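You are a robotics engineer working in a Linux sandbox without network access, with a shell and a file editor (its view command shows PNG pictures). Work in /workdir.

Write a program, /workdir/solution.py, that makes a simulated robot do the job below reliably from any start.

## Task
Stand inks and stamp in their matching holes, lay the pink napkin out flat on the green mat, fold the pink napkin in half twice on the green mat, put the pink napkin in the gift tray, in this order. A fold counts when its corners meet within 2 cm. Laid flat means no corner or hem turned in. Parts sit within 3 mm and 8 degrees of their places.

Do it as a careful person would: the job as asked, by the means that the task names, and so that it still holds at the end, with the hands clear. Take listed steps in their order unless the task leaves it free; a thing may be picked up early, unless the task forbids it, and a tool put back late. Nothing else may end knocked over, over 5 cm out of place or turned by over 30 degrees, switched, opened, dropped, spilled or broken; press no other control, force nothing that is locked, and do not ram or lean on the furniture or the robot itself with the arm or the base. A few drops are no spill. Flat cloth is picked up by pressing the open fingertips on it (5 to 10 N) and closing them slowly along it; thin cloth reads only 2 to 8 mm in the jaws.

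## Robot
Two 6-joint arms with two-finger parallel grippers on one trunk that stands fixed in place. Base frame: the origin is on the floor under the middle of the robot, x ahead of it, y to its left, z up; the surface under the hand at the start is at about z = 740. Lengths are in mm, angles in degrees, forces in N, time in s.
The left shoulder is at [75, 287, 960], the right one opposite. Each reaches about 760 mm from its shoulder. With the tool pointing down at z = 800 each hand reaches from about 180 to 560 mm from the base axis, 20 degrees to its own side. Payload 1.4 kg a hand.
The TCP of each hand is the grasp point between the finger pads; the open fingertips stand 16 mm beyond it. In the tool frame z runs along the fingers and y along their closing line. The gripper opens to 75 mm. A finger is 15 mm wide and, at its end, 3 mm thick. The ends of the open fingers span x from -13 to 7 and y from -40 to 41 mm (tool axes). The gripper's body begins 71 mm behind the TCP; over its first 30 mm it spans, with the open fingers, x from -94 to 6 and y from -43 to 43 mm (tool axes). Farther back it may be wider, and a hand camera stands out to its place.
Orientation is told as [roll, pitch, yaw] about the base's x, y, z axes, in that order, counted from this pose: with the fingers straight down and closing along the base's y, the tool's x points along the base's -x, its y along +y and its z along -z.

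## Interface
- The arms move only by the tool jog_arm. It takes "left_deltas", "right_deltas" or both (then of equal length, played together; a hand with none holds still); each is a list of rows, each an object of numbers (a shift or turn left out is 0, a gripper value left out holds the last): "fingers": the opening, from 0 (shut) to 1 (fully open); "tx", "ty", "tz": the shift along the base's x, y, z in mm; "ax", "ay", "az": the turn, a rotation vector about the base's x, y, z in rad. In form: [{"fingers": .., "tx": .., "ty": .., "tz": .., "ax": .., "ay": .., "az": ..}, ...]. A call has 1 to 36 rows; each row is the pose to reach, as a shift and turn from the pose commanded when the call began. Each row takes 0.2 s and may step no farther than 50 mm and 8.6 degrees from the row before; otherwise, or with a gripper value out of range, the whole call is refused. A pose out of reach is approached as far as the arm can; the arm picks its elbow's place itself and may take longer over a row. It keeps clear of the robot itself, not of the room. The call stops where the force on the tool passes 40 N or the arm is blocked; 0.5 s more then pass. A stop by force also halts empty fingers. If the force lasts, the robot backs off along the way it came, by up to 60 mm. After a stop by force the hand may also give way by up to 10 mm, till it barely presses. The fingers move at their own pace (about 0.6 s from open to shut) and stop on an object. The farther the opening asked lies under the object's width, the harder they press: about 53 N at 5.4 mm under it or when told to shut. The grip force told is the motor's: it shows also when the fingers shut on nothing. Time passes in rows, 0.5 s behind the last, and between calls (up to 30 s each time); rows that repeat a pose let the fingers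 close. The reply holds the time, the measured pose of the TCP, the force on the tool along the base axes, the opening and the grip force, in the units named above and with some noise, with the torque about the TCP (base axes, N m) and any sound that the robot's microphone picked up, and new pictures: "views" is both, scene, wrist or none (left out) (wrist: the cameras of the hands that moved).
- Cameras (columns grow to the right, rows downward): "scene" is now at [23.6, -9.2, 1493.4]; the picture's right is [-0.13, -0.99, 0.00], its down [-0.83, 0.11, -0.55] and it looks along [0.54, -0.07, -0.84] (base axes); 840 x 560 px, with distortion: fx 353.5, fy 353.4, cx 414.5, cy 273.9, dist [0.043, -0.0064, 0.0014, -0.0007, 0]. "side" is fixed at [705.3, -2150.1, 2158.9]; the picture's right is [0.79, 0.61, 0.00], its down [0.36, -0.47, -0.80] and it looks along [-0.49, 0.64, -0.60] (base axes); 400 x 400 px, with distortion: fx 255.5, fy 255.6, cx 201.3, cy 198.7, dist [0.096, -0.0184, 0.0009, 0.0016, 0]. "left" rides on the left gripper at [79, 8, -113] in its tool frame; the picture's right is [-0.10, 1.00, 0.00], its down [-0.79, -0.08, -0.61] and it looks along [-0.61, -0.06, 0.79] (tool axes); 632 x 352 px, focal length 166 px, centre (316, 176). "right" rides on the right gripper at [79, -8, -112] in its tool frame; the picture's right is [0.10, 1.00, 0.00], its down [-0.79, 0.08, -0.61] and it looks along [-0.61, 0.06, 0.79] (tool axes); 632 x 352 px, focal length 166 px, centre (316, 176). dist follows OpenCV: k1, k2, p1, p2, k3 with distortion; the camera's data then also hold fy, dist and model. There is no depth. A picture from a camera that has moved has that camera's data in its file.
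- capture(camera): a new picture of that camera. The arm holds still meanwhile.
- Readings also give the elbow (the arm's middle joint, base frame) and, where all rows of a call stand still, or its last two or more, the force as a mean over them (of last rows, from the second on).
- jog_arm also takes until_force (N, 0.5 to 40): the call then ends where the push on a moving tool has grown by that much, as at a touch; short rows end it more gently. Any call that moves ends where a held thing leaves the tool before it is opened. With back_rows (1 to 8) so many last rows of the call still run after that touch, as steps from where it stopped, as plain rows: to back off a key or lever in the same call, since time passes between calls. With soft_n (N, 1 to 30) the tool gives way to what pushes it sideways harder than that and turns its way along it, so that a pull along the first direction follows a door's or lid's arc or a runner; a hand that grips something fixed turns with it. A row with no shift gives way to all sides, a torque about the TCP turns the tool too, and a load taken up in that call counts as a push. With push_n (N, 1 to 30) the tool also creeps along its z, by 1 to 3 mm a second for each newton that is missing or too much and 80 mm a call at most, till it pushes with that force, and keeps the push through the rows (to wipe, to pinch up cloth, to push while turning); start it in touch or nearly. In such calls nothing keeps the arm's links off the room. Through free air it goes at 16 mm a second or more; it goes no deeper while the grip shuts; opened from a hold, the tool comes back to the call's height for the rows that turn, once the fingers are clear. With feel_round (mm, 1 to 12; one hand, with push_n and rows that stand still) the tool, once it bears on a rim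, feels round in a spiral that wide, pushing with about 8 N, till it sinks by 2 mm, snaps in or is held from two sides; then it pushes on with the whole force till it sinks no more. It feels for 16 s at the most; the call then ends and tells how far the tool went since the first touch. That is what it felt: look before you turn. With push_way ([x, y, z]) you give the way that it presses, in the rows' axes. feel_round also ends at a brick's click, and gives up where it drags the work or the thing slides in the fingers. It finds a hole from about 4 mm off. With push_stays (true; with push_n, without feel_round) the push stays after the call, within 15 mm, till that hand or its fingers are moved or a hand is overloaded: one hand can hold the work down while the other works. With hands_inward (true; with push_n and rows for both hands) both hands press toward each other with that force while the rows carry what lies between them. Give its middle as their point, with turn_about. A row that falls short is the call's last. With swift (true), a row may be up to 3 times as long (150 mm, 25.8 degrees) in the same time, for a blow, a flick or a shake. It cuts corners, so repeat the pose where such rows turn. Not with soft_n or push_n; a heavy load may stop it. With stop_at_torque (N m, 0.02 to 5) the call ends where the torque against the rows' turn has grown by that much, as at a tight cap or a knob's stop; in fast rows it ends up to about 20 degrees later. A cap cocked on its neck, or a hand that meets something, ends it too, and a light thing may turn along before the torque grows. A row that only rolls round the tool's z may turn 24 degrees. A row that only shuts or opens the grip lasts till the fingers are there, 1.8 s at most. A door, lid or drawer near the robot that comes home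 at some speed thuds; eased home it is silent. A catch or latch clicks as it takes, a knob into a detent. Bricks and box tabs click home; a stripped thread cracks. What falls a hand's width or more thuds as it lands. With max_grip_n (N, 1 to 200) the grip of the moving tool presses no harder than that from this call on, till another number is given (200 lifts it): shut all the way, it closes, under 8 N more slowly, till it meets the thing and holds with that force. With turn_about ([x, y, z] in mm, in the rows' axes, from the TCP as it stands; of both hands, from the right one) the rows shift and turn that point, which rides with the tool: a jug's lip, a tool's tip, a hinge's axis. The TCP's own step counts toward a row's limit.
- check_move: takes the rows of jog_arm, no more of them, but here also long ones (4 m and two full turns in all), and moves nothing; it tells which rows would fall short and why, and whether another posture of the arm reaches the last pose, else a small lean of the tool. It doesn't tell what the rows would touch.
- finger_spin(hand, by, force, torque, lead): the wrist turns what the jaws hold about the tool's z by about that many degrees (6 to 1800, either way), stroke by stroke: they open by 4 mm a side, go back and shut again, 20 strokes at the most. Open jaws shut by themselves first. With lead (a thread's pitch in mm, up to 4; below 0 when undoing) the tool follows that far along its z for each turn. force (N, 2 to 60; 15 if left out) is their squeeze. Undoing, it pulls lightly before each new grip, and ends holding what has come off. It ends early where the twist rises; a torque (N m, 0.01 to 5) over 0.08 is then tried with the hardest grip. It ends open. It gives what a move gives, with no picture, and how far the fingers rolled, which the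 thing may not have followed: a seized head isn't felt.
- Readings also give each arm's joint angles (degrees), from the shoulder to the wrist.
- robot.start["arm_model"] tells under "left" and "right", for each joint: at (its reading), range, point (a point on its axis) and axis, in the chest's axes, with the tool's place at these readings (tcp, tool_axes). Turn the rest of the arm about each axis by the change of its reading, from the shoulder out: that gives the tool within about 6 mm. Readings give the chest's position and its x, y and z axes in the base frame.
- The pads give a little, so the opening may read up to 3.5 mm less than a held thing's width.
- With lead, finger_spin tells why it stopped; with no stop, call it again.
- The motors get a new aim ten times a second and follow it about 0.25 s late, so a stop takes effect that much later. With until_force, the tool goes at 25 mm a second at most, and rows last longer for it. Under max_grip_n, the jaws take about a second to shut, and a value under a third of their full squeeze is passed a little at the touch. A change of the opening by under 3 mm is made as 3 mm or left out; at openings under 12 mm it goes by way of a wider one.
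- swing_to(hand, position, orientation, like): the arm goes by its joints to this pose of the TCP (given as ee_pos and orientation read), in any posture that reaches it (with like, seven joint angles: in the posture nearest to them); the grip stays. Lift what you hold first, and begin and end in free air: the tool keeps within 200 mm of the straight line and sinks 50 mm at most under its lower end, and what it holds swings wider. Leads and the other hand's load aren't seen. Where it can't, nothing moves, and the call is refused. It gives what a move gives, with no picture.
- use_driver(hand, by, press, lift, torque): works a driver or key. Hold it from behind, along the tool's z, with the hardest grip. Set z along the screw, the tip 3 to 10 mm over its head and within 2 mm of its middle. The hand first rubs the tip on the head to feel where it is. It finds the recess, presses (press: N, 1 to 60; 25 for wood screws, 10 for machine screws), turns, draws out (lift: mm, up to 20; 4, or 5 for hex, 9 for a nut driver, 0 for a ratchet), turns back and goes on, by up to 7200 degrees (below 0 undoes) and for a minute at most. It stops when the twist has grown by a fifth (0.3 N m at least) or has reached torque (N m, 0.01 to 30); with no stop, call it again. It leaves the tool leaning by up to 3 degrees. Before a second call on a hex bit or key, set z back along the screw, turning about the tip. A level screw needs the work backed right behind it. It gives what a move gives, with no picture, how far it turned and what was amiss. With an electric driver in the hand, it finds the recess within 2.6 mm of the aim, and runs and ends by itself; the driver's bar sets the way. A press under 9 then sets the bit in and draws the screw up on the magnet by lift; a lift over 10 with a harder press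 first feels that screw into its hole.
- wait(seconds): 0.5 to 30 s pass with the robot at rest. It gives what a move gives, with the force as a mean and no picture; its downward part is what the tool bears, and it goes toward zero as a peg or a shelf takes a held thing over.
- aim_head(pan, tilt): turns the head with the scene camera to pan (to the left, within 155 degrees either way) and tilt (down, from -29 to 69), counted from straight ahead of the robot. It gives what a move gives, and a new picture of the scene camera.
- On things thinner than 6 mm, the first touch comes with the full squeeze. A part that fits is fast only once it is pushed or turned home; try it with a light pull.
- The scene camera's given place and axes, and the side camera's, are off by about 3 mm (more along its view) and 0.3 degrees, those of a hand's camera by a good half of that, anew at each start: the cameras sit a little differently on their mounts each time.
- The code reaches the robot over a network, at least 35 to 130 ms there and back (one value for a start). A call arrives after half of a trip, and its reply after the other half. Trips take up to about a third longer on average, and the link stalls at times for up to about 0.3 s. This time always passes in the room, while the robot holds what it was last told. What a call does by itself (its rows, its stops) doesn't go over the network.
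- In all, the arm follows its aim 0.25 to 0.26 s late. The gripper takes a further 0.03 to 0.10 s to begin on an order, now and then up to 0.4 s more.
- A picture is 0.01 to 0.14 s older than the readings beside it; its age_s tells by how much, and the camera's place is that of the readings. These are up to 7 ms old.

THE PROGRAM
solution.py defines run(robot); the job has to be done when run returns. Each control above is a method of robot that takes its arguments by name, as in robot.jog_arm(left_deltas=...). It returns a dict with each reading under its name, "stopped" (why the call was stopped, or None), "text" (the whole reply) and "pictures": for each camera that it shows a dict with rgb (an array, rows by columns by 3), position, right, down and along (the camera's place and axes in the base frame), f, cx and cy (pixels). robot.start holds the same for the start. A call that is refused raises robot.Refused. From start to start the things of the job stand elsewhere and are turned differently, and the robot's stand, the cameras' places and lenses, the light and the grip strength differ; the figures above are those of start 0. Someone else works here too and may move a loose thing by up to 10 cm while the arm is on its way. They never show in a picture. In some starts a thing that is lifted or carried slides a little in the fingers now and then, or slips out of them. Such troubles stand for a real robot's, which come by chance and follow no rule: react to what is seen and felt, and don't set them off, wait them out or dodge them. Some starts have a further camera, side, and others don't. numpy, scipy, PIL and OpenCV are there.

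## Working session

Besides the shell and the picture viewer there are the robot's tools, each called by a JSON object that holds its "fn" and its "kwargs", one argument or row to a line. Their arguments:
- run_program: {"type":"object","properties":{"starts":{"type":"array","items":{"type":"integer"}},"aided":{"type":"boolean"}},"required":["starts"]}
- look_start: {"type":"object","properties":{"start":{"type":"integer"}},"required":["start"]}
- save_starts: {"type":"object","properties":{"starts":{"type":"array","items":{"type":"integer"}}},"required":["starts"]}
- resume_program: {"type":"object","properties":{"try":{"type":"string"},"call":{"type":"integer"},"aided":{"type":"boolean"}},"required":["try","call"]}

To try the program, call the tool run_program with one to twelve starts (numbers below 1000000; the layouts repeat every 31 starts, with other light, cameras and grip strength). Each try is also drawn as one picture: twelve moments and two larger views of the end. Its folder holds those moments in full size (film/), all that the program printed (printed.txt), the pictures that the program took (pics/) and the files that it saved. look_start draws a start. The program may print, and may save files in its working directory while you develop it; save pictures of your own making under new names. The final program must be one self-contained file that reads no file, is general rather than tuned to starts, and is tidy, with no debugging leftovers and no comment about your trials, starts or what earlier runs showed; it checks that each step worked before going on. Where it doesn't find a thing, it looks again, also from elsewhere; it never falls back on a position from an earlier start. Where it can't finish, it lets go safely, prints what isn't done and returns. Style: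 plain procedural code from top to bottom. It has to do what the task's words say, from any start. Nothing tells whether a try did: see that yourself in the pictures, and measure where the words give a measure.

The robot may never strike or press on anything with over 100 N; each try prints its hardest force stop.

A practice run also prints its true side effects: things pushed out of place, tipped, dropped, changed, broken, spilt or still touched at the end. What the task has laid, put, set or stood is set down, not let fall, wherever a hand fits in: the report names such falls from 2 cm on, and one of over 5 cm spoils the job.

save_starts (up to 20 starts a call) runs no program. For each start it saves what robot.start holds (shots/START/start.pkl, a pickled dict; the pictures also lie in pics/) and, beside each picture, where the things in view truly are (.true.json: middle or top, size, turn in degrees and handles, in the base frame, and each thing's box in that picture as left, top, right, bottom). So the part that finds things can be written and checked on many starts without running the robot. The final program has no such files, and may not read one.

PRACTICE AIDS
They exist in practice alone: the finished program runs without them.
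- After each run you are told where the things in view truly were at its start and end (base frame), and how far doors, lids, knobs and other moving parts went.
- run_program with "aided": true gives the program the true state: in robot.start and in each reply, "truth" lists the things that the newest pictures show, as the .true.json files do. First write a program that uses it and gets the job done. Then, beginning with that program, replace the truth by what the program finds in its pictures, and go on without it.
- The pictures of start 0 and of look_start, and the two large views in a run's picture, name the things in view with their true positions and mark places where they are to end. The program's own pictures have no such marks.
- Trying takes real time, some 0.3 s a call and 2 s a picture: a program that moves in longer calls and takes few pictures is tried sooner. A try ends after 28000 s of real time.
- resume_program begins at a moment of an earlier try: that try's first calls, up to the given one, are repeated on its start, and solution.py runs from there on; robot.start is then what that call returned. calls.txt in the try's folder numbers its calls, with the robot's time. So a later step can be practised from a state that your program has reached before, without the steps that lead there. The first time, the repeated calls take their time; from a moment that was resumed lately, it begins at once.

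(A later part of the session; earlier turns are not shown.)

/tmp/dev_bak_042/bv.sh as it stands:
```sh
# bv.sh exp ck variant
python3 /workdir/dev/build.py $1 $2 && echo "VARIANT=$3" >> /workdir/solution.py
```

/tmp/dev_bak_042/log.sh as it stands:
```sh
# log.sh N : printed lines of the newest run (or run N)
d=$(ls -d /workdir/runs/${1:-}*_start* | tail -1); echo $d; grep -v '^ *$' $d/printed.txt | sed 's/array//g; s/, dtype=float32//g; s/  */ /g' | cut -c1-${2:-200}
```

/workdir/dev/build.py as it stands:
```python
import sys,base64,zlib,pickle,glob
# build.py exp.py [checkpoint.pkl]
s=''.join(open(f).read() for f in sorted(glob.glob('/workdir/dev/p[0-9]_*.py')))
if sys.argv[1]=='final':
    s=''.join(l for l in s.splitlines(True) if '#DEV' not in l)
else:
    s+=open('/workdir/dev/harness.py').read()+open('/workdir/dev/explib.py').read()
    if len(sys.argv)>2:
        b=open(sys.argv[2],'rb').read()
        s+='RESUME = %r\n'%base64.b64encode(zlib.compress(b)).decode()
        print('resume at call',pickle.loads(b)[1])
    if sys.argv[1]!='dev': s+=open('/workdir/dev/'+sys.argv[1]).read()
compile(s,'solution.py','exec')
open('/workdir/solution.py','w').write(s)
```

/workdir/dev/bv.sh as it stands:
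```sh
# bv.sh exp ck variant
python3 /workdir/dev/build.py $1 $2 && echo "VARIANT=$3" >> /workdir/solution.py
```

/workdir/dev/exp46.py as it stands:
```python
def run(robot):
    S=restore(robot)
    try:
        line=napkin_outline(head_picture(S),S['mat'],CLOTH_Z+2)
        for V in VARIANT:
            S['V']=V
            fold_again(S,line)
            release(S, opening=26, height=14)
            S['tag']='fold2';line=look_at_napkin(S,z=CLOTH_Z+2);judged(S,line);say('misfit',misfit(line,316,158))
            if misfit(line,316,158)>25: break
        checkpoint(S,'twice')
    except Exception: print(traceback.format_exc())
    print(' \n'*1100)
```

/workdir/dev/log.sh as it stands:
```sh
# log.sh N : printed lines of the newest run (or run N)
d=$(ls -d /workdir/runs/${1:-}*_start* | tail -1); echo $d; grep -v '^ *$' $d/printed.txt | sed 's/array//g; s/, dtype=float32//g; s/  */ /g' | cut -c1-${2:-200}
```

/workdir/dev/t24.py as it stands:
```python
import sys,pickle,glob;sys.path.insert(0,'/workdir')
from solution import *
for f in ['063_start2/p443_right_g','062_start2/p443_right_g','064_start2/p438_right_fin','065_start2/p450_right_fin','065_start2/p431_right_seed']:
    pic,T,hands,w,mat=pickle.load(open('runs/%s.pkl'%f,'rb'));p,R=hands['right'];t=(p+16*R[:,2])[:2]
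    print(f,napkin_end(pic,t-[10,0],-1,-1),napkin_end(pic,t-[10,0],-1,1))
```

```bash
cd /workdir; cat dev/p4_cloth.py
```

```text
# ---------------------------------------------------------------- seeing the napkin

NAPKIN = 312.0
CLOTH_Z = 744.0


def resampled(line, spacing=2.0):
    closed = np.vstack([line, line[:1]])
    run = np.r_[0, np.cumsum(np.linalg.norm(np.diff(closed, axis=0), axis=1))]
    return np.stack([np.interp(np.arange(0, run[-1], spacing), run, closed[:, k]) for k in (0, 1)], 1)


def napkin_outline(pic, mat, z=CLOTH_Z):
    """The napkin's outline at a height, anticlockwise with a point every 2 mm, or None."""
    low = mat[:2] + [-300, -640]
    cells = low + 2.0 * np.moveaxis(np.indices((350, 600)), 0, -1)
    pixels = project(pic, np.dstack([cells, np.full(cells.shape[:2], z)]))
    mask = ((sample(likeness(pic, 'pink'), pixels) > 0.5) & in_picture(pic, pixels)).astype(np.uint8)
    mask = cv2.morphologyEx(cv2.morphologyEx(mask, cv2.MORPH_CLOSE, square(3)), cv2.MORPH_OPEN, square(3))
    line = max(cv2.findContours(mask, cv2.RETR_EXTERNAL, cv2.CHAIN_APPROX_NONE)[0], key=cv2.contourArea, default=None)
    if line is None or cv2.contourArea(line) < 1000:
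        return None
    line = low + 2.0 * line[:, 0, ::-1]
    line = resampled(gaussian_filter1d(line, 1.5, axis=0, mode='wrap')[::1 if area(line) > 0 else -1])
    outward = unit(np.roll(line, -2, 0) - np.roll(line, 2, 0))[:, ::-1] * [1, -1]
    offsets = np.arange(-7, 7.1, 1.0)
    scans = line[:, None] + outward[:, None] * offsets[:, None]
    colours = sample(smooth(pic, 0.7) / pic['white'], project(pic, np.dstack([scans, np.full(scans.shape[:2], z)])))
    pinkness = colours @ [1, -2, 1]
    fall = pinkness[:, :-4] - pinkness[:, 4:]
    weights = np.maximum(fall - 0.6 * fall.max(1, keepdims=True), 0) + 1e-9
    shifts = gaussian_filter1d(weights @ offsets[2:-2] / weights.sum(1), 1.5, mode='wrap')
    return resampled(line + outward * shifts[:, None])


def area(line):
    return cv2.contourArea(np.float32(line), True)


def depth_in(line, points):
    """How far points lie inside an outline."""
    line = np.float32(line[::2])
    return np.array([cv2.pointPolygonTest(line, (float(x), float(y)), True) for x, y in points[:, :2]])


def corner_at(line, index):
    """The corner near a point of the outline: its tip, its angle, its two edges' ways and how far they run straight."""
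    line = np.roll(line, -index, 0)
    ways, middles, runs = [], [], []
    for edge in (line, line[::-1]):
        middle = edge[4:22].mean(0)
        way = np.linalg.svd(edge[4:22] - middle)[2][0]
        way *= np.sign(way @ (middle - line[0]))
        run = 22
        while run < min(170, len(edge) // 2):
            chord = unit(edge[run] - edge[4])
            if np.abs((edge[4:run] - edge[4]) @ [chord[1], -chord[0]]).max() > 4:
                break
            run += 1
        ways, middles, runs = ways + [way], middles + [middle], runs + [2.0 * run]
    angle = (heading(ways[1]) - heading(ways[0])) % 360
    tip = line[0]
    if 50 < angle < 130:
        tip = middles[0] + ways[0] * np.linalg.solve(np.c_[ways[0], -ways[1]], middles[1] - middles[0])[0]
    return {'tip': tip, 'angle': angle, 'ways': ways, 'runs': runs, 'blunt': np.linalg.norm(line - tip, axis=1).min(),
            'index': index}


def corners_of(line):
    """All corners that stick out of the outline."""
    ahead, behind = unit(np.roll(line, -12, 0) - line), unit(line - np.roll(line, 12, 0))
    turn = np.degrees(np.arctan2(behind[:, 0] * ahead[:, 1] - behind[:, 1] * ahead[:, 0], (ahead * behind).sum(1)))
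    peaks = np.flatnonzero((turn == maximum_filter1d(turn, 21, mode='wrap')) & (turn > min(35, turn.max() - 1)))
    return [corner_at(line, index) for index in peaks]


def doubt(corner):
    """How unlike a flat corner of the napkin a corner of its outline is."""
    return abs(corner['angle'] - 90) + 3 * max(corner['blunt'] - 3, 0) + sum(max(90 - run, 0) for run in corner['runs']) / 4


def four_corners(line):
    """Where the four straight sides that fit an outline meet, anticlockwise from the far right."""
    box = cv2.boxPoints(cv2.minAreaRect(np.float32(line))).astype(float)
    box = box[np.argsort([(heading(corner - box.mean(0)) + 90) % 360 for corner in box])]
    sides = []
    for start, end in zip(box, np.roll(box, -1, 0)):
        along, inward = to_frame(np.r_[start, np.radians(heading(end - start))], line).T
        size, breadth = np.linalg.norm(end - start), inward.max()
        near = line[(np.abs(along - size / 2) < 0.38 * size) & (inward < breadth / 4)]
        sides.append(cv2.fitLine(np.float32(near if len(near) > 5 else [start, end]), cv2.DIST_HUBER, 2, 0.01, 0.01).reshape(2, 2))
    return np.array([b + v * np.linalg.solve(np.c_[u, -v], b - a)[1] for (u, a), (v, b) in zip(np.roll(sides, 1, 0), sides)])


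def frame_of(corners):
    ahead = unit(corners[0] + corners[1] - corners[2] - corners[3])
    left = unit(corners[1] + corners[2] - corners[0] - corners[3])
    return np.r_[corners.mean(0), np.radians(heading(ahead + [left[1], -left[0]]))]


def roughness(line):
    """By how many mm the worst corner, hem or side of an outline falls short of the flat napkin's."""
    corners = four_corners(line)
    dent = depth_in(resampled(corners), line).max()
    blunt = np.linalg.norm(line[:, None] - corners, axis=2).min(0).max()
    notch = depth_in(resampled(cv2.convexHull(np.float32(line))[:, 0]), line).max()
    short = NAPKIN - np.linalg.norm(corners - np.roll(corners, 1, 0), axis=1).min()
    return max(dent, 0.7 * blunt, notch, 0.7 * short, NAPKIN - area(line) / NAPKIN)


def look_at_napkin(S, sides=tuple(SIDES), z=CLOTH_Z):
    """Takes these hands out of the way and gives the napkin's outline."""
    withdraw(S, sides)
    pic = head_picture(S)
    line = napkin_outline(pic, S['mat'], z)
    keep(S, dict(pic, line=line), S.get('tag', ''))  #DEV
    naplog(S.get('tag', ''))  #DEV
    if line is None:
        raise Trouble('the napkin is not in view')
    return line


# ---------------------------------------------------------------- handling the napkin

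def stance(S, side, xy, yaw, opening):
    """The cost and the lean with which a hand that faces yaw can press its fingertips on the table at a point."""
    points, best = hand_points(opening), (np.inf, None)
    for lean in sorted(range(-15, 55, 3), key=lambda lean: abs(lean - 4)):
        cost = abs(lean - 4) / 3
        if cost < best[0]:
            low, high = (tips_at(at(xy, MAT_Z + z), tool(yaw, lean)) for z in (-14, 60))
            spare = min(margin(S, side, *low), margin(S, side, *high))
            if spare > 3:
                gap = min(room(S, side, low, points), room(S, side, high, points))
                best = min(best, (cost + 0.6 * max(12 - spare, 0) + max(8 - gap, 0) + 20 * max(-gap, 0), lean),
                           key=lambda entry: entry[0])
    return best


def bite_near(S, side, line, target, opening=34.0, inset=13.0):
    """The best (cost, point, yaw, lean) for pinching near a target with both fingertips on the napkin."""
    bearing = heading(target - arm_base(side))
    spots = target + grid(np.arange(-56, 57, 4), np.arange(-56, 57, 4))
    spots = spots[depth_in(line, spots) > inset]
    best = (np.inf, None, None, None)
    for turn in sorted(range(-90, 91, 15), key=abs):
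        half = toward(bearing + turn + 90) * opening / 2
        good = spots[np.minimum(depth_in(line, spots + half), depth_in(line, spots - half)) > inset]
        if len(good):
            spot = good[np.linalg.norm(good - target, axis=1).argmin()]
            cost = np.linalg.norm(spot - target) / 2 + abs(turn) / 10
            if cost < best[0]:
                effort, lean = stance(S, side, spot, bearing + turn, opening)
                best = min(best, (cost + effort, spot, bearing + turn, lean), key=lambda entry: entry[0])
    return best


def pressing(S, side, pose, force):
    """The pose to aim at so that the fingertips press straight down with a force where this pose puts them."""
    q = joints_for(S, side, *pose)
    heights = [p[2] + TIP * R[2, 2] for p, R in (forward(side, q + change) for change in 1e-3 * np.eye(7, 6))]
    return true_pose(side, S['model'][side], q - force * (np.array(heights[:6]) - heights[6]) / STIFFNESS)


def over(bites, height):
    """The poses that have the fingertips at a height over the mat at each (point, yaw, lean[, roll])."""
    return {side: tips_at(at(xy, MAT_Z + height), tool(*angles)) for side, (xy, *angles) in bites.items()}


def come_down(S, bites, opening, height=10.0):
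    """Brings the open fingertips to just above the cloth.  False if they did not get there."""
    for side, pose in over(bites, 70).items():
        if np.linalg.norm(pose[0] - S['aim'][side][0]) > 70 and not travel(S, side, pose, fingers={side: opening}):
            return False
    if not (move(S, over(bites, 35), hold=1, fingers=dict.fromkeys(bites, opening)) and move(S, over(bites, height), step=15, hold=1)):
        return False
    settle(S, bites, 2, 3)
    return True


def press(S, bites, force):
    return move(S, {side: [pose, pressing(S, side, pose, force)] for side, pose in over(bites, 0).items()}, step=10, hold=2)


def press_at(S, bites, force):
    """Presses the open fingertips on the cloth, and sets them down anew where they have come to stand amiss."""
    aims = dict(bites)
    for count in range(4):
        while not press(S, aims, force) and force > 12:
            force *= 0.85
        misses = {side: tips(S, side) - xy for side, (xy, *_) in bites.items()}
        amiss = [side for side in bites if (np.abs(to_frame(np.r_[0, 0, np.radians(bites[side][1])], misses[side])) > [4.5, 2.2]).any()]
        S['misses'] = (S['misses'] if count else []) + [[to_frame(np.r_[0, 0, np.radians(bites[side][1])], misses[side]).round().astype(int).tolist() for side in bites]]  #DEV
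        if not amiss or count == 3:
            return
        move(S, over(aims, 9), step=10, hold=1)
        aims.update({side: (aims[side][0] - 0.7 * misses[side], *aims[side][1:]) for side in amiss})
        move(S, over(aims, 9), hold=1)


def pinch(S, bites, opening=34.0, force=6.0, lift=28.0):
    """Presses the open fingertips on the cloth at each (point, yaw, lean), shuts them and lifts a little."""
    if not come_down(S, bites, opening):
        return False
    press_at(S, bites, force)
    for _ in range(3):
        steps = {side: np.maximum(width(S, side) - 5 * np.arange(1, round(opening / 5) + 1), 0) for side in bites}
        if grip(S, {side: np.where(step < 4, 0, step) for side, step in steps.items()}, rows=round(opening / 5)):
            break
        press(S, bites, force)
    move(S, {side: [pose, over(bites, lift)[side]] for side, pose in over(bites, 4).items()}, step=12, hold=1)
    say('pinch', [(side[0], np.r_[tuple(b)].round().astype(int).tolist()) for side, b in bites.items()], S['misses'], [width(S, side) for side in bites])  #DEV
    return all(holds_cloth(S, side) for side in bites)


def holds_cloth(S, side):
    return 0.9 < width(S, side) < 22


def tips(S, side):
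    p, R = hand(S, side)
    return (p + TIP * R[:, 2])[:2]


def aloft(S, side, xy, z, yaw=None, lean=2, roll=0):
    """The pose with the fingertips at a point, or as near to it as the arm reaches."""
    xy = np.array(xy[:2], float)
    while not (found := reaching(S, side, at(xy, z), yaw, lean, 6, roll)):
        xy -= 5 * unit(xy - arm_base(side) - 450 * unit(xy - arm_base(side)))
    return tips_at(at(xy, z), tool(*found, roll))


def frames_round(S, turns):
    return grid(np.arange(230, 720, 5), S['mat'][1] + np.arange(-420, 150, 5), np.radians(turns))


def in_frames(frames, points):
    """The same points laid out in each of many frames."""
    c, s = np.cos(frames[:, 2:]), np.sin(frames[:, 2:])
    u, v = np.array(points, float).T
    return np.dstack([frames[:, :1] + c * u - s * v, frames[:, 1:2] + s * u + c * v])


def oblong(back, front, half):
    return np.array([(back, -half), (front, -half), (front, half), (back, half)], float)


def best_frame(S, frames, footprint, reaches, on_mat=0.0, extra=0.0):
    """Of these frames, the one where a footprint is clear of the tray and these (side, point, limit) are in reach."""
    covered = in_frames(frames, resampled(np.array(footprint, float), 25))
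    gaps = off_tray(S, covered)
    cost = extra + 2 * np.maximum(S['mat'][:2] + [-205, -420] - covered, 0).max((1, 2))
    cost += on_mat * np.maximum(np.abs(to_frame(S['mat'], in_frames(frames, footprint))) - MAT_SIZE / 2 + 25, 0).max(1).sum(1)
    cost += 0.3 * np.maximum(25 - gaps.min(1), 0) ** 2 + 40 * (gaps < 1).sum(1)
    for side, point, limit in reaches:
        point = in_frames(frames, [point])[:, 0]
        far = np.linalg.norm(point - arm_base(side), axis=1)
        cost += np.maximum(far - limit, 0) ** 2 / 100 + np.maximum(260 - far, 0) + np.maximum(265 - point[:, 0], 0)
    return frames[cost.argmin()]


def lay(S, frame, length, holds, slack=0.0, drag=90.0):
    """Lifts the held napkin clear and lays it down so that it trails from the frame's origin along its x.

    holds gives each hand's (y in the frame, yaw, roll).  Two hands part by up to slack more, till the napkin is taut.
    """
    def point(side, ahead):
        return from_frame(frame, [ahead, holds[side][0] + np.sign(holds[side][0]) * wider], 0)[:2]

    def stage(ahead, z):
        return {side: aloft(S, side, point(side, ahead), z, yaw, 2, roll) for side, (_, yaw, roll) in holds.items()}

    top, run, wider = MAT_Z + length + 12, length + drag, 0.0
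    while run > length and not all(point(side, run)[0] > max(250, S['mat'][0] - 200)
                                   and reaching(S, side, at(point(side, run), top), yaw, 2, 6, roll)
                                   for side, (_, yaw, roll) in holds.items()):
        run -= 5
    start, rise = stage(run, top), {}
    for side, (_, _, roll) in holds.items():
        (p, R), (far, turned) = S['aim'][side], start[side]
        spot, R_half = between((p + TIP * R[:, 2], R), (far + TIP * turned[:, 2], turned), 0.4)
        half_way = aloft(S, side, spot, MAT_Z + max(0.65 * length, 150), heading(R_half[:, 0]) + 180, 2, roll)
        rise[side] = [(p + UP * 50, R), half_way, start[side]][0 if p[2] < top else 2:]
    if not move(S, rise, step=32, hold=3):
        return False
    settle(S, holds, 4, 1)
    for _ in range(int(slack / 7)):
        wider += 7
        move(S, stage(run, top), hold=1)
        settle(S, holds, 4, 1)
        lack = (np.linalg.norm(point('left', run) - point('right', run)) - np.linalg.norm(tips(S, 'left') - tips(S, 'right'))) / 2
        if lack > 7:
            wider -= lack
            break
    naplog('up run %d wider %d' % (run, wider))  #DEV
    late = 0.6 * (run - length)
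    stages = [stage(late + (run - late) * share, MAT_Z + 24 + (top - MAT_Z - 24) * share) for share in (0.8, 0.6, 0.4, 0.2, 0)]
    stages.append(stage(0, MAT_Z + 16))
    return (move(S, {side: [poses[side] for poses in stages] for side in holds}, step=26, hold=1)
            and all(holds_cloth(S, side) for side in holds))


def release(S, sides=tuple(SIDES), opening=40.0, height=6.0):
    """Lets go of the napkin on the table.  What still hangs from a hand is first brought down over the mat."""
    def heights(z):
        return {side: (at(S['aim'][side][0], z - TIP * S['aim'][side][1][2, 2]), S['aim'][side][1]) for side in sides}

    empty = [side for side in sides if width(S, side) > 22]
    withdraw(S, empty)
    sides = [side for side in sides if side not in empty]
    if any(hand(S, side)[0][2] > MAT_Z + 75 for side in sides):
        spots = {side: S['mat'][:2] + [-30, -80 + 100 * SIDES[side] * (len(sides) - 1)] for side in sides}
        move(S, {side: [aloft(S, side, spot, z) for z in (max(S['aim'][side][0][2], 900), 800)] for side, spot in spots.items()}, step=28)
    if sides:
        move(S, heights(MAT_Z + height), step=14, hold=1)
        grip(S, dict.fromkeys(sides, opening))
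        move(S, heights(MAT_Z + 70), step=22)


# ---------------------------------------------------------------- laying the napkin out flat

def trail_from_corner(S, line):
    """Lays the napkin along its diagonal from a corner in the right hand.  Gives the outline, or None."""
    options = [(doubt(corner) / 2, corner['tip']) for corner in corners_of(line)]
    for count in range(2):
        bites = [(cost + 15 * S['dice'].random(), bite_near(S, 'right', line, target))
                 for cost, target in sorted(options, key=lambda option: option[0])[:5]]
        cost, (effort, *bite) = min(bites, key=lambda entry: entry[0] + entry[1][0])
        if effort == np.inf:
            return None
        frame = best_frame(S, frames_round(S, np.arange(40, 101, 10)), [(0, 0), (260, -130), (430, 0), (260, 150)],
                           [('right', (0, 0), 350), ('right', (490, 0), 590), ('left', (270, -60), 500)])
        if not (pinch(S, {'right': bite}) and lay(S, frame, 400, {'right': (0, None, 0)})):
            return None
        S['tag'] = 'kite'  #DEV
        line = look_at_napkin(S, ['left'])
        far = np.linalg.norm(line - tips(S, 'right'), axis=1)
        say('kite', frame, far.max())  #DEV
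        if far.max() > 330 or count:
            return line
        release(S)
        options = [(0, line[far.argmax()])]


def open_out(S, line):
    """Keeps one corner in the right hand while the left hand works its way to the next, laying the napkin from both."""
    line, dropped = trail_from_corner(S, line), None
    for _ in range(3):
        if line is None or not holds_cloth(S, 'right'):
            return
        held, options = tips(S, 'right'), []
        axis = np.r_[held, np.radians(heading(line[np.linalg.norm(line - held, axis=1).argmax()] - held))]
        for corner in corners_of(line):
            ahead, aside = to_frame(axis, line[corner['index']])
            if ahead > 100 and abs(aside) > 25 and (dropped is None or np.linalg.norm(corner['tip'] - dropped) > 110):
                effort, *bite = bite_near(S, 'left', line, corner['tip'])
                cost = effort + abs(np.hypot(ahead, aside) - 285) / 2 + doubt(corner) / 4 - min(abs(aside), 100) / 4
                options.append((cost, bite))
                say('shoulder', line[corner['index']], round(ahead), round(aside), round(corner['angle']), round(min(effort, 999)), round(min(cost, 999)))  #DEV
        cost, bite = min(options, key=lambda option: option[0], default=(np.inf, None))
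        if cost == np.inf:
            return
        if pinch(S, {'left': bite}):
            frame = best_frame(S, frames_round(S, [180]), [(0, -160), (300, -210), (320, 150), (0, 160)],
                               [('left', (0, -140), 600), ('right', (0, 140), 600), ('left', (370, -140), 520)])
            half = np.linalg.norm(tips(S, 'left') - tips(S, 'right')) / 2
            say('lay', frame, half)  #DEV
            if not lay(S, frame, 290, {side: (sign * (10 - min(half, 140)), 0, 0) for side, sign in SIDES.items()}, 70):
                return
            dropped = tips(S, 'left')
        release(S, ['left'])
        S['tag'] = 'chord'  #DEV
        line = look_at_napkin(S, ['left'])
        if area(line) > 0.75 * NAPKIN ** 2 or best_edge(line)[0] < 45:
            return


def best_edge(line):
    """The (doubt, left corner, right corner) of the near or far edge of the napkin that lies most open."""
    best = (np.inf, None, None)
    for first, second in itertools.permutations(corners_of(line), 2):
        chord = second['tip'] - first['tip']
        stretch = np.roll(line, -first['index'], 0)[:(second['index'] - first['index']) % len(line)]
        bulge = np.abs((stretch - first['tip']) @ unit([chord[1], -chord[0]])).max()
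        cost = doubt(first) + doubt(second) + abs(np.linalg.norm(chord) - NAPKIN) + 2 * max(bulge - 5, 0)
        if abs(chord[1]) > 0.7 * np.linalg.norm(chord) and cost < best[0]:
            best = (cost, second['tip'], first['tip']) if chord[1] > 0 else (cost, first['tip'], second['tip'])
    return best


def flat_place(S, way):
    """The frame for the flat napkin, toward the mat's far (1) or near (-1) edge."""
    frames = grid([S['mat'][0] + 24 * way], S['mat'][1] + np.arange(-130, 60, 4), np.radians([-6, -3, 0, 3, 6]))
    return best_frame(S, frames, oblong(-157, 157, 157), [(side, (0, 135 * sign), 450) for side, sign in SIDES.items()],
                      4.0, 200 * np.abs(frames[:, 2]))


def spread(S, line, left, right):
    """Takes the napkin by two neighbouring corners and lays it out on the mat."""
    opening, inset = 36.0, 14.0
    along = unit(left - right)
    ahead = np.array([along[1], -along[0]])
    way = np.sign((line.mean(0) - left) @ ahead)
    bites = {}
    for side, corner in (('left', left), ('right', right)):
        spot = corner + (way * inset - 2) * ahead - SIDES[side] * (opening / 2 + inset + 1) * along
        for _ in range(15):
            if depth_in(line, spot + 2 * ahead + np.outer([-1, 1], along) * opening / 2).min() > inset - 2:
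                break
            spot = spot + 2 * (way * ahead - SIDES[side] * along)
        effort, lean = stance(S, side, spot, heading(ahead), opening)
        if effort > 60:
            return False
        bites[side] = spot, heading(ahead), lean
    half = np.linalg.norm(bites['left'][0] - bites['right'][0]) / 2
    place = flat_place(S, -way)
    start = from_frame(place, [way * (inset - NAPKIN / 2), 0], 0)
    frame = np.r_[np.clip(start[0], 270, 660), start[1], place[2] + np.radians(90 - 90 * way)]
    yaw = np.degrees(place[2])
    say('spread', way, frame, half)  #DEV
    if not (pinch(S, bites, opening) and lay(S, frame, NAPKIN - inset, {side: (sign * way * half, yaw, 0) for side, sign in SIDES.items()})):
        return True

    def poses(out, z, force=0):
        spots = {side: from_frame(frame, [0, sign * way * (half + out)], 0) for side, sign in SIDES.items()}
        return {side: pressing(S, side, aloft(S, side, spot, MAT_Z + z, yaw), force) for side, spot in spots.items()}

    move(S, poses(-4, 0, 2), step=8, hold=1)
    move(S, poses(20, 0, 2), step=4.4, fingers=dict.fromkeys(SIDES, np.linspace(0, opening + 4, 7)[1:]), hold=2)
    move(S, poses(20, 60), step=20)
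    return True


def pull_smooth(S, line):
    """Presses on the two leading corners and slides the napkin along the mat, which draws it smooth."""
    corners = four_corners(line)
    now = frame_of(corners)
    way = 1 if now[0] < S['mat'][0] else -1
    goal = flat_place(S, way)
    bites, ends = {}, {}
    for side, sign in SIDES.items():
        spot = to_frame(now, corners[{(1, -1): 0, (1, 1): 1, (-1, 1): 2, (-1, -1): 3}[way, sign]]) - [way * 30, sign * 38]
        start, end = from_frame(now, spot, 0)[:2], from_frame(goal, spot + [0, sign * 8], 0)[:2]
        options = []
        for yaw in -sign * np.array([0, 25, 50, 75]):
            (cost, lean), (later, leaned) = stance(S, side, start, yaw, 24), stance(S, side, end, yaw, 24)
            options.append((cost + later + abs(yaw) / 10, yaw, lean, leaned))
        cost, yaw, lean, leaned = min(options, key=lambda option: option[0])
        if cost > 100:
            return False
        bites[side], ends[side] = (start, yaw, lean), (end, yaw, leaned)
    say('pull', way, now, goal, bites)  #DEV
    if come_down(S, bites, 24) and press(S, bites, 4):
        move(S, {side: pressing(S, side, pose, 4) for side, pose in over(ends, 0).items()}, step=8, hold=2)
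        say('pulled', [np.r_[tips(S, side) - ends[side][0], S['reply'][side + '_force'][2]] for side in SIDES])  #DEV
        lifted = {side: hand(S, side) for side in SIDES}
        move(S, {side: [(p + UP * 3, R), (p + UP * 50, R)] for side, (p, R) in lifted.items()}, step=18)
    return True


def middle_bites(S, line):
    """Bites for both hands, facing each other, at the ends of the flat napkin's middle line; None if out of reach."""
    corners = four_corners(line)
    ends = {'left': (corners[1] + corners[2]) / 2, 'right': (corners[0] + corners[3]) / 2}
    bites = {}
    for side, sign in SIDES.items():
        inward = sign * unit(ends['right'] - ends['left'])
        spot = ends[side] + 20 * inward
        effort, lean = stance(S, side, spot, heading(inward), 34)
        if effort > 30:
            return None
        bites[side] = spot, heading(inward), lean
    return bites


def lay_flat(S):
    """Works on the napkin till it lies flat on the mat, ready for folding.  Gives its outline."""
    pulls = spreads = 0
    for count in range(45):
        line = look_at_napkin(S)
        opened = area(line) > 0.8 * NAPKIN ** 2
        rough = roughness(line) if opened else np.inf
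        edge = best_edge(line)
        say('RESULT', S.get('tag'), flat_errors(S), 'edge', round(min(edge[0], 999)), 'area %.3f rough %.1f' % (area(line) / 312 ** 2, rough))  #DEV
        if rough < 6.5 + count / 15 and off_rim(S['mat'], line).max() < 0 and middle_bites(S, line):
            return line
        if rough < 32 and pulls < 3 and np.linalg.norm(line.mean(0) - flat_place(S, 0)[:2]) < 90 and pull_smooth(S, line):
            pulls += 1
            S['tag'] = 'pull'  #DEV
        elif edge[0] < (200 if opened else 70) and spreads < 5 and spread(S, line, *edge[1:]):
            pulls, spreads = 0, spreads + 1
            S['tag'] = 'spread'  #DEV
        else:
            open_out(S, line)
            pulls, spreads = 3, 0
            S['tag'] = 'open'  #DEV
        release(S)
    raise Trouble('the napkin does not come to lie flat')
```

```bash
cd /workdir; sh dev/bv.sh exp46.py runs/055_start2/ck_once.pkl "[dict(pull=20,rear=14,smooth=1),dict(pull=36,rear=0)]"; python3 -c "import solution"; python3 dev/t24.py
```

```text
resume at call 419
063_start2/p443_right_g 130.88131240357282 97.21594663560325
062_start2/p443_right_g 131.55926277038378 102.7672568563915
064_start2/p438_right_fin 133.9312037656949 109.67319907989827
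065_start2/p450_right_fin 130.85384875659273 98.92733762155675
065_start2/p431_right_seed 150.37920792993842 155.6408648727695
```

{"fn": "resume_program", "kwargs": {
  "try": "055_start2",
  "call": 419,
  "aided": true
}}

```text
start 2: the program ran to its end; ended at 753 s after 47 calls; force stops 0; side effects: none; picture: runs/067_start2/film.png
truly, at the start (base frame, mm): gift tray middle [388.0, 220.0, 754.0], turned -149.0 degrees; blue ink bottle middle [219.0, -226.0, 769.0], turned 35.0 degrees; red ink bottle middle [311.0, -356.0, 769.0], turned 108.0 degrees; yellow ink bottle middle [404.0, -383.0, 769.0], turned -34.0 degrees; green ink bottle middle [259.0, -396.0, 769.0], turned 0.0 degrees; snowflake stamp middle [424.0, -454.0, 767.0], turned 18.0 degrees; pink napkin middle [561.0, -326.0, 756.0], its own corners [[530.0, -233.0, 744.0], [513.0, -313.0, 741.0], [552.0, -492.0, 741.0], [644.0, -270.0, 741.0]], 32% lying open; green mat top [425.0, -100.0, 742.0], turned -90.0 degrees; gift tray top [405.0, 194.0, 746.0], turned -149.0 degrees
truly, at the end (base frame, mm): gift tray middle [374.0, 270.0, 753.0], turned 176.0 degrees; blue ink bottle middle [462.0, 370.0, 773.0], turned 147.0 degrees; red ink bottle middle [423.0, 372.0, 773.0], turned -148.0 degrees; yellow ink bottle middle [384.0, 375.0, 773.0], turned 74.0 degrees; green ink bottle middle [345.0, 378.0, 773.0], turned 114.0 degrees; snowflake stamp middle [305.0, 381.0, 771.0], turned 142.0 degrees; pink napkin middle [383.0, -56.0, 746.0], its own corners [[479.0, 56.0, 743.0], [481.0, 54.0, 743.0], [433.0, -198.0, 744.0], [433.0, -190.0, 750.0]], 42% lying open; green mat top [425.0, -100.0, 742.0], turned -90.0 degrees; gift tray top [372.0, 239.0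, 744.0], turned 176.0 degrees; green album page middle [347.0, -615.0, 755.0], turned -87.0 degrees
79, 56, 743], [481, 54, 743], [433, -198, 744], [433, -190, 750]] 
[466 753s r187] JUDGE fold2 [  2  10 256 250 258 248] rect [158 267] area 199 sides [144 259 158 268] [[119, 121, 73, 73], [126, 124, -128, -120]] [1 1 2 8]
[466 753s r187] misfit 48.246978759765625
[466 753s r187] checkpoint twice
```

```bash
cd /workdir; sh dev/log.sh
```

```text
/workdir/runs/067_start2
[420 673s r2] fold again {'pull': 20, 'rear': 14, 'smooth': 1} [380. -24.5 -20. ] 55 {'left': 3, 'right': 3} start [[154, 155, -154, -154], [-101, -100, -101, -98]] [1 1 2 8]
[427 683s r10] centred left 164.2 164.9
[434 698s r47] pinch [('l', [358, -71, -1, 3])] [[[0, -2]]] [2.0]
[434 698s r47] pinched [[-4, -2, 4, 6], [14, 11, 21, 23]] [2 1 2 8] [2.0, 25.7]
[436 701s r60] pulled [[-19, -17, 19, 20], [20, 16, 32, 33]] [2 1 2 8] [2.0, 25.7]
[439 705s r79] rolled [[-23, -21, 20, 22], [28, 24, 42, 44]] [2 1 1 8] [2.0, 25.7]
[448 718s r118] taken, end 131.8 [[-28, -28, 20, 22], [27, 22, 42, 43]] [2 1 2 8] [2.0, 2.6]
[466 753s r187] fold2 open 0.42 top 768.0 [[479, 56, 743], [481, 54, 743], [433, -198, 744], [433, -190, 750]] 
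[466 753s r187] JUDGE fold2 [ 2 10 256 250 258 248] rect [158 267] area 199 sides [144 259 158 268] [[119, 121, 73, 73], [126, 124, -128, -120]] [1 1 2 8]
[466 753s r187] misfit 48.246978759765625
[466 753s r187] checkpoint twice
```

```bash
cd /workdir; ls runs/067_start2/*.pkl; cat dev/pk.py dev/tv.py; python3 dev/pk.py /tmp/a.png 2 1 - runs/067_start2/p4*_{left_centre,right_fin,right_taken}.pkl; python3 dev/tv.py /tmp/b.png 1 600 0.8 runs/067_start2/p466*
```

```text
runs/067_start2/ck_twice.pkl
runs/067_start2/p427_left_centre.pkl
runs/067_start2/p446_right_fin.pkl
runs/067_start2/p448_right_taken.pkl
runs/067_start2/p466_head_fold2.pkl
# pk.py out cols scale crop files...   montage of kept pictures
import sys,pickle,cv2,numpy as np
out,cols,sc=sys.argv[1],int(sys.argv[2]),float(sys.argv[3])
crop=None if sys.argv[4]=='-' else list(map(int,sys.argv[4].split(',')))
ims=[]
for f in sys.argv[5:]:
    pic=pickle.load(open(f,'rb'))[0];im=pic['rgb'][:,:,::-1]
    if 'side' in pic:
        if crop: im=im[crop[1]:crop[3],crop[0]:crop[2]]
        s=sc
    else:
        im=im[90:430,200:660];s=sc*((crop[3]-crop[1]) if crop else 352)/340
    im=cv2.resize(im,None,fx=s,fy=s,interpolation=cv2.INTER_CUBIC if s>1 else cv2.INTER_AREA)
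    cv2.putText(im,f.split('/')[-1][:-4],(4,14),0,0.5,(0,255,255),1);ims.append(im)
H=max(i.shape[0] for i in ims);W=max(i.shape[1] for i in ims)
M=np.zeros(((len(ims)+cols-1)//cols*H,cols*W,3),np.uint8)
for k,i in enumerate(ims): M[k//cols*H:k//cols*H+i.shape[0],k%cols*W:k%cols*W+i.shape[1]]=i
cv2.imwrite(out,M)
# tv.py out cols size scale files...
exec(open('/workdir/dev/lib.py').read())
r=[topview(f,int(sys.argv[3]),float(sys.argv[4])) for f in sys.argv[5:]]
montage(sys.argv[1],[a[0] for a in r],int(sys.argv[2]),[a[2] for a in r])
```

View /tmp/a.png

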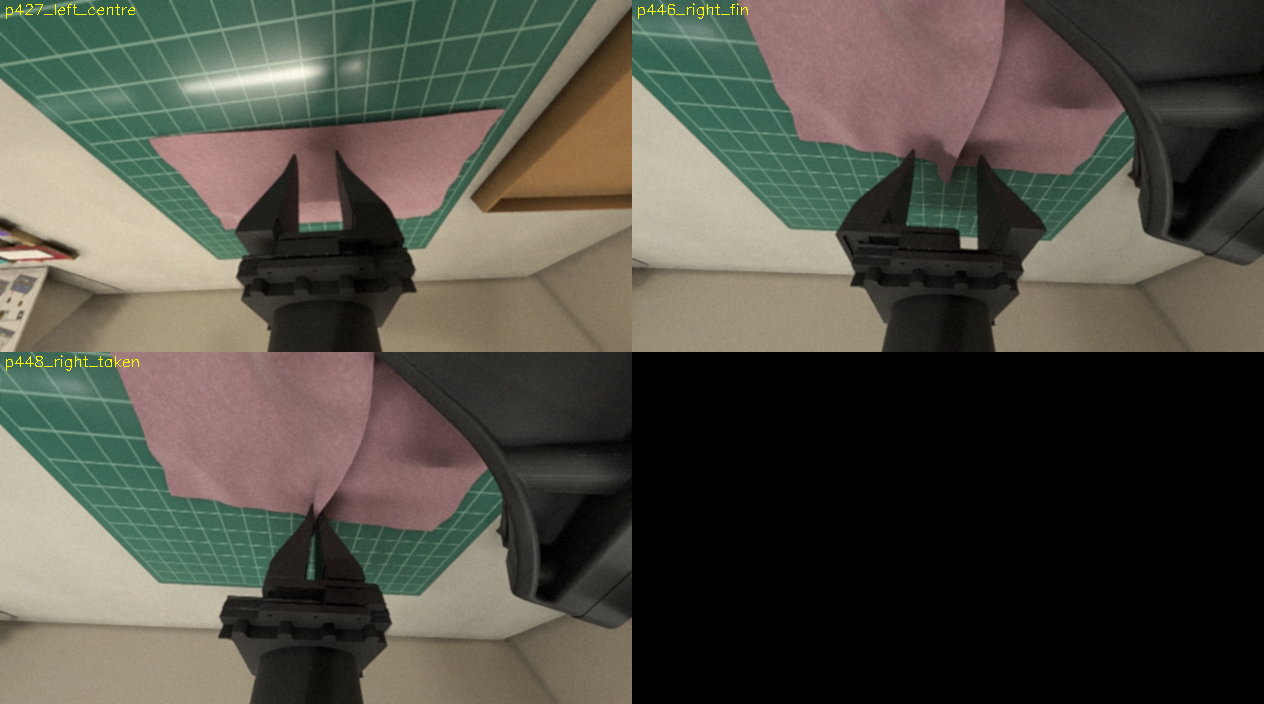

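View /tmp/b.png

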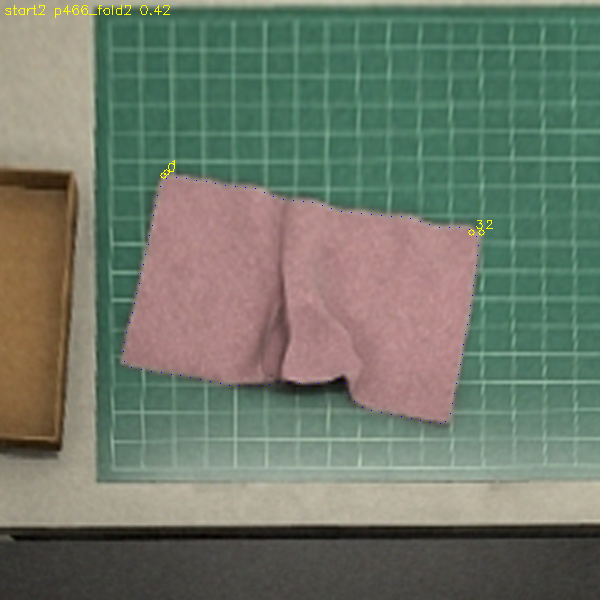

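```bash
cd /workdir; sh dev/bv.sh exp46.py runs/055_start2/ck_once.pkl "[dict(pull=36,rear=0)]"; ls dev; cat dev/p6_tray.py dev/p7_main.py
```

```text
resume at call 419
an1.py
an2.py
an2b.py
an3.py
an4.py
build.py
bv.sh
exp1.py
exp10.py
exp11.py
exp12.py
exp13.py
exp14.py
exp15.py
exp16.py
exp17.py
exp18.py
exp19.py
exp2.py
exp20.py
exp21.py
exp22.py
exp23.py
exp24.py
exp25.py
exp26.py
exp27.py
exp28.py
exp29.py
exp3.py
exp30.py
exp31.py
exp32.py
exp33.py
exp34.py
exp35.py
exp36.py
exp37.py
exp38.py
exp39.py
exp4.py
exp40.py
exp41.py
exp42.py
exp43.py
exp44.py
exp45.py
exp46.py
exp5.py
exp6.py
exp7.py
exp8.py
exp9.py
explib.py
explib_old.py
fit_003_start1.pkl
fit_003_start13.pkl
g.sh
harness.py
ins.py
kin.py
kin0.py
lib.py
log.sh
matfit.py
mock.py
old_p4c.py
old_p5.py
old_p5b.py
old_p5c.py
old_p6.py
old_p6b.py
p1_base.py
p2_see.py
p3_parts.py
p4_cloth.py
p5_fold.py
p6_tray.py
p7_main.py
pk.py
plan.py
rect.py
rv.sh
st.py
t1.py
t10.py
t11.py
t12.py
t13.py
t14.py
t15.py
t16.py
t17.py
t18.py
t19.py
t2.py
t20.py
t21.py
t22.py
t23.py
t24.py
t3.py
t4.py
t5.py
t6.py
t7.py
t8.py
t9.py
tv.py


# ---------------------------------------------------------------- moving the tray, and putting the napkin in it

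# Where the tray can be held: (u, v) on a wall and the wall's way in degrees.
WALL_GRIPS = ([(u, v, way) for u in (-103, 103) for v in (-45, -15, 20, 60, 105) for way in (-90, 90)]
              + [(u, 138, way) for u in (-60, 0, 60) for way in (0, 180)])
WALL_OPENING = 20.0
# The way of the fingertips in towing the packet in, as (distance from the middle of the tray's floor, height).
TOW = ((180, 50), (100, 52), (20, 36), (-50, 20), (-106, 16))


def with_tray(S, frame):
    """The scene as it would be with the tray in another frame."""
    scene = dict(S, tray=frame)
    scene['feet'] = {colour: hole_place(scene, colour) for colour in S['placed']}
    return scene


def on_wall(frame, hold, height):
    """The left hand's pose with its fingertips astride the tray's wall, at a height over the rim."""
    u, v, way, lean = hold
    return tips_at(from_frame(frame, [u, v], RIM_Z + height), tool(np.degrees(frame[2]) + way, lean))


def way_between(start, goal, count):
    return np.linspace(start, np.r_[goal[:2], start[2] + wrap(goal[2] - start[2], 2 * np.pi)], count)


def wall_grip(S, goal, packet=None):
    """The best (cost, hold) for carrying the tray to a frame, with the fingers clear of a packet that lies in it."""
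    points = hand_points(WALL_OPENING)
    points, best = points[points[:, 2] < -20], (np.inf, None)
    scenes = [with_tray(S, frame) for frame in way_between(S['tray'], goal, 3)]
    for u, v, way in WALL_GRIPS:
        bias = np.hypot(u, v + 30) / 6 - 17 + abs(v + 30) / 15
        if packet is not None:
            bias += 3 * max(22 - np.linalg.norm(packet - from_frame(S['tray'], [u, v], 0)[:2], axis=1).min(), 0)
        for lean in sorted(range(-15, 42, 4), key=lambda lean: abs(lean - 5)):
            cost = bias + abs(lean - 5) / 5
            for scene in scenes:
                if cost < best[0]:
                    cost += max(strain(scene, 'left', on_wall(scene['tray'], (u, v, way, lean), z), points) for z in (-16, 40))
            best = min(best, (cost, (u, v, way, lean)), key=lambda entry: entry[0])
    return best


def carry_tray(S, goal, packet=None):
    """Lifts the tray a little by its wall and sets it down in another frame."""
    cost, hold = wall_grip(S, goal, packet)
    say('carry tray', S['tray'] * [1, 1, 57.3], goal * [1, 1, 57.3], cost, hold)  #DEV
    frames = way_between(S['tray'], goal, 6)
    if cost > 150 or not travel(S, 'left', on_wall(frames[0], hold, 15), hold=1, fingers={'left': WALL_OPENING}):
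        return
    settle(S, ['left'], 2, 3)
    move(S, {'left': on_wall(frames[0], hold, -15)}, step=10, hold=1)
    settle(S, ['left'], 2.5, 2)
    if miss(S, 'left')[2] < 6:
        grip(S, {'left': [13, 7, 0, 0]}, rows=4)
        say('wall', width(S, 'left'), miss(S, 'left'))  #DEV
        if (0.9 < width(S, 'left') < 9 and move(S, {'left': on_wall(frames[0], hold, 3)}, step=6, hold=1)
                and move(S, {'left': [on_wall(frame, hold, 3) for frame in frames[1:]]}, step=12, turn=3, hold=2)):
            settle(S, ['left'], 3, 2)
        p, R = S['aim']['left']
        move(S, {'left': (at(p, on_wall(goal, hold, -17)[0][2]), R)}, step=6, hold=2)
    let_go(S, 'left', WALL_OPENING)


def move_tray(S, goal, within=12.0, loaded=False):
    """Brings the tray to a frame and checks that it got there.  loaded: the folded napkin lies in it."""
    for count in range(5):
        pic = look_for_tray(S)
        off = S['tray'] - goal
        say('tray off', off[:2], wrap(np.degrees(off[2])))  #DEV
        if np.linalg.norm(off[:2]) < within and abs(wrap(np.degrees(off[2]))) < within / 2:
            return True
        if count < 4:
            packet = napkin_outline(pic, S['mat'], FLOOR_Z + 10) if loaded else None
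            steps = [frame for frame in way_between(S['tray'], goal, 4)[:0:-1] if wall_grip(S, frame, packet)[0] < 90]
            carry_tray(S, steps[0] if steps else goal, packet)
    return False


def tray_faults(S, frames):
    """By how many mm the tray, in each of these frames, would come too near the wall, the trunk or the table's edge."""
    rim = in_frames(frames, oblong(-TRAY_HALF[0], *TRAY_HALF))
    return np.maximum([rim[..., 1].max(1) - S['mat'][1] - WALL_FROM_MAT + 25, TRUNK_X + 25 - rim[..., 0].min(1),
                       S['mat'][0] - 165 - frames[:, 0]], 0).sum(0)


def make_room(S):
    """Moves the tray to the left where it, or what stands in it, is in the way of the work on the mat."""
    def lack(frames):
        rim = in_frames(frames, oblong(-TRAY_HALF[0], *TRAY_HALF))[..., 1].min(1)
        holes = in_frames(frames, list(HOLES.values()))[..., 1].min(1)
        return np.maximum(max(S['mat'][1] + 160, 90) - rim, 210 - holes)

    if lack(S['tray'][None])[0] > 0:
        changes = grid([-40, 0, 40], np.arange(10, 330, 10), np.radians(np.arange(-90, 91, 10)))
        frames = S['tray'] + changes
        costs = 2 * np.maximum(lack(frames) + 25, 0) + 5 * tray_faults(S, frames) + np.abs(changes) @ [0.1, 0.1, 12]
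        move_tray(S, min(frames[np.argsort(costs)[:12]], key=lambda frame: wall_grip(S, frame)[0] // 20), 20)


def closed_corner(line):
    """The frame at the packet's near left corner, where all its layers join; its x runs along the diagonal."""
    corners = four_corners(line)
    middle = corners.mean(0)
    corner = corners[((corners - middle) @ toward(115)).argmax()]
    frame = np.r_[corner, np.radians(heading(middle - corner))]
    return np.r_[from_frame(frame, [to_frame(frame, line)[:, 0].min(), 0], 0)[:2], frame[2]]


def towing(S, frame, ahead, height):
    """The pose of the left hand with its fingertips on a frame's x axis, and closing along it."""
    point, yaw = from_frame(frame, [ahead, 0], MAT_Z + height), wrap(np.degrees(frame[2]) + 110, 180) - 20
    return max((tips_at(point, tool(yaw, lean)) for lean in range(4, 42, 2)), key=lambda pose: min(margin(S, 'left', *pose), 8))


def nip(S, corner, inside):
    """Grips the packet's corner: one finger rests on it, and the other one comes up to that from outside."""
    openings = np.linspace(inside + 10, 0, 7)
    above = [towing(S, corner, inside - openings[0] / 2, height) for height in (50, 15)]
    if not (travel(S, 'left', above[0], hold=1, fingers={'left': openings[0]}) and move(S, {'left': above[1]}, step=15, hold=1)):
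        return False
    settle(S, ['left'], 2, 3)
    a = nap()  #DEV
    poses = [pressing(S, 'left', towing(S, corner, inside - opening / 2, 2), 2.5) for opening in openings]
    move(S, {'left': poses[0]}, step=8, hold=2)
    if not move(S, {'left': poses[1:]}, hold=2, fingers={'left': openings[1:]}):
        grip(S, {'left': 0})
    say('nip', inside, corner * [1, 1, 57.3], width(S, 'left'), to_frame(corner, tips(S, 'left')), gaps().max(), (to_frame(corner, nap()) - to_frame(corner, a)).T.round().tolist())  #DEV
    return move(S, {'left': towing(S, corner, inside - 8, 12)}, step=8, hold=1) and holds_cloth(S, 'left')


def lane(tray, slant):
    """The frame in the middle of the tray's floor whose x runs to one (slant 1) or the other (-1) of its free corners."""
    return np.r_[from_frame(tray, FLOOR_MIDDLE, 0)[:2], tray[2] + np.radians(90 + 45 * slant)]


def dock(S, corner):
    """The frame for the tray that has a free corner just before the packet's corner, and the slant of the lane from there."""
    options = []
    for swerve, slant in grid(np.arange(-40, 21, 4), [-1, 1]):
        way = corner[2] + np.radians(swerve)
        turn = way - np.radians(90 + 45 * slant)
        frame = np.r_[from_frame(np.r_[from_frame(np.r_[corner[:2], way], [-190, 0], 0)[:2], turn], -FLOOR_MIDDLE, 0)[:2], turn]
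        cost = abs(swerve) / 2 + abs(wrap(np.degrees(turn - S['tray'][2]))) / 15 + tray_faults(S, frame[None])[0] / 2
        cost += strain(with_tray(S, frame), 'left', towing(S, lane(frame, slant), *TOW[-1]), hand_points(20))
        options.append((cost, frame, slant, swerve))
    say('dock', [(round(c), (f * [1, 1, 57.3]).round().tolist(), int(w), int(v)) for c, f, w, v in sorted(options, key=lambda o: o[0])[:3]])  #DEV
    options = sorted(options, key=lambda option: option[0])[:5]
    return min(options, key=lambda option: option[0] + min(wall_grip(S, option[1])[0], 60))[1:3]


def put_in_tray(S, line):
    """Brings the tray up to the packet, and tows that by its closed corner over the wall.  True if it lies neatly inside."""
    for inside in (19, 23, 27, 27):
        look_for_tray(S)
        frame, slant = dock(S, closed_corner(line))
        if not move_tray(S, frame, 14):
            raise Trouble('the tray cannot be brought up to the napkin')
        line = look_at_napkin(S, z=CLOTH_Z + 4)
        checkpoint(S, 'staged%d' % DEV['calls'])  #DEV
        S['last'] = lane(S['tray'], slant)  #DEV
        if misfit(line, 158, 156) > 22:
            return False
        if nip(S, closed_corner(line), inside):
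            move(S, {'left': [towing(S, lane(S['tray'], slant), *stage) for stage in TOW]}, step=10, turn=4, hold=2)
        release(S, ['left'], 20, 12)
        S['tag'] = 'tray'  #DEV
        line = look_at_napkin(S, z=CLOTH_Z + 4)
        judged(S, line)  #DEV
        if off_tray(S, line).min() < 1:
            return lies_in_tray(S, line)
    return False


def lies_in_tray(S, line):
    say('in tray', within_floor(S, line).min().round(), misfit(line, 160, 156))  #DEV
    return within_floor(S, line).min() > -12 and misfit(line, 160, 156) < 30


def take_out(S):
    """Lifts a napkin that has come to lie badly off the tray, and lays it on the mat."""
    for _ in range(4):
        look_for_tray(S)
        line = look_at_napkin(S)
        if off_tray(S, line).min() > 0:
            return
        cost, *bite = bite_near(S, 'left', line, line.mean(0) + S['dice'].normal(0, 15, 2))
        frame = best_frame(S, frames_round(S, np.arange(0, 360, 30)), oblong(0, 300, 80), [('left', (0, 0), 500), ('left', (330, 0), 520)])
        if cost < np.inf and pinch(S, {'left': bite}):
            lay(S, frame, 330, {'left': (0, None, 0)})
        release(S)


# ---------------------------------------------------------------- the job

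def pack_napkin(S, undone):
    """Folds the napkin and puts it in the tray, and carries the tray back to where it stood."""
    for _ in range(3):
        make_room(S)
        line = fold_twice(S)
        checkpoint(S, 'twice%d' % DEV['calls'])  #DEV
        undone[:] = STEPS[3:]
        if put_in_tray(S, line):
            checkpoint(S, 'in')  #DEV
            break
        undone[:] = STEPS[1:]
        take_out(S)
    else:
        raise Trouble('the napkin does not come to lie neatly in the tray')
    undone[:] = STEPS[4:]
    if not move_tray(S, S['tray home'], 16, loaded=True):
        raise Trouble('the tray cannot be carried back')
    S['tag'] = 'home'  #DEV
    line = look_at_napkin(S, z=CLOTH_Z + 4)
    judged(S, line)  #DEV
    undone[:] = [] if lies_in_tray(S, line) else STEPS[3:4]


STEPS = ['standing the inks and the stamp in their holes', 'laying the napkin flat', 'folding it twice',
         'putting it in the tray', 'leaving the tray in its place']


def run(robot):
    robot = Wrap(robot)  #DEV
    S = begin(robot)
    undone = list(STEPS)
    try:
        get_ready(S)
        checkpoint(S, 'ready')  #DEV
        stand_parts(S)
        checkpoint(S, 'parts')  #DEV
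        undone.pop(0)
        pack_napkin(S, undone)
    except (Trouble, robot.Refused) as trouble:
        print('Trouble:', trouble)
        release(S, [side for side in SIDES if 'mat' in S and holds_cloth(S, side)])
    except Exception: print(traceback.format_exc())  #DEV
    withdraw(S)
    print('Not done: ' + '; '.join(undone) if undone else 'Done.')
    print(' \n' * 1100)  #DEV
```

{"fn": "resume_program", "kwargs": {
  "try": "055_start2",
  "call": 419,
  "aided": true
}}

```text
start 2: the program ran to its end; ended at 755 s after 40 calls; force stops 0; side effects: none; picture: runs/068_start2/film.png
truly, at the start (base frame, mm): gift tray middle [388.0, 220.0, 754.0], turned -149.0 degrees; blue ink bottle middle [219.0, -226.0, 769.0], turned 35.0 degrees; red ink bottle middle [311.0, -356.0, 769.0], turned 108.0 degrees; yellow ink bottle middle [404.0, -383.0, 769.0], turned -34.0 degrees; green ink bottle middle [259.0, -396.0, 769.0], turned 0.0 degrees; snowflake stamp middle [424.0, -454.0, 767.0], turned 18.0 degrees; pink napkin middle [561.0, -326.0, 756.0], its own corners [[530.0, -233.0, 744.0], [513.0, -313.0, 741.0], [552.0, -492.0, 741.0], [644.0, -270.0, 741.0]], 32% lying open; green mat top [425.0, -100.0, 742.0], turned -90.0 degrees; gift tray top [405.0, 194.0, 746.0], turned -149.0 degrees
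truly, at the end (base frame, mm): gift tray middle [374.0, 270.0, 753.0], turned 176.0 degrees; blue ink bottle middle [462.0, 370.0, 773.0], turned 147.0 degrees; red ink bottle middle [423.0, 372.0, 773.0], turned -148.0 degrees; yellow ink bottle middle [384.0, 375.0, 773.0], turned 74.0 degrees; green ink bottle middle [345.0, 378.0, 773.0], turned 114.0 degrees; snowflake stamp middle [305.0, 381.0, 771.0], turned 142.0 degrees; pink napkin middle [424.0, -55.0, 747.0], its own corners [[452.0, -156.0, 743.0], [467.0, -153.0, 743.0], [461.0, -155.0, 743.0], [446.0, -128.0, 743.0]], 26% lying open; green mat top [425.0, -100.0, 742.0], turned -90.0 degrees; gift tray top [372.0, 239.0, 744.0], turned 176.0 degrees; green album page middle [347.0, -615.0, 755.0], turned -87.0 degrees
 [[452, -156, 743], [467, -153, 743], [461, -155, 743], [446, -128, 743]] 
[459 754s r224] JUDGE fold2 [15 30  6 28  9 32] rect [157 168] area 157 sides [159 156 161 153] [[112, 125, 120, 97], [-99, -91, -95, -74]] [1 1 1 1]
[459 754s r224] misfit 147.2128448486328
[459 754s r224] checkpoint twice
```

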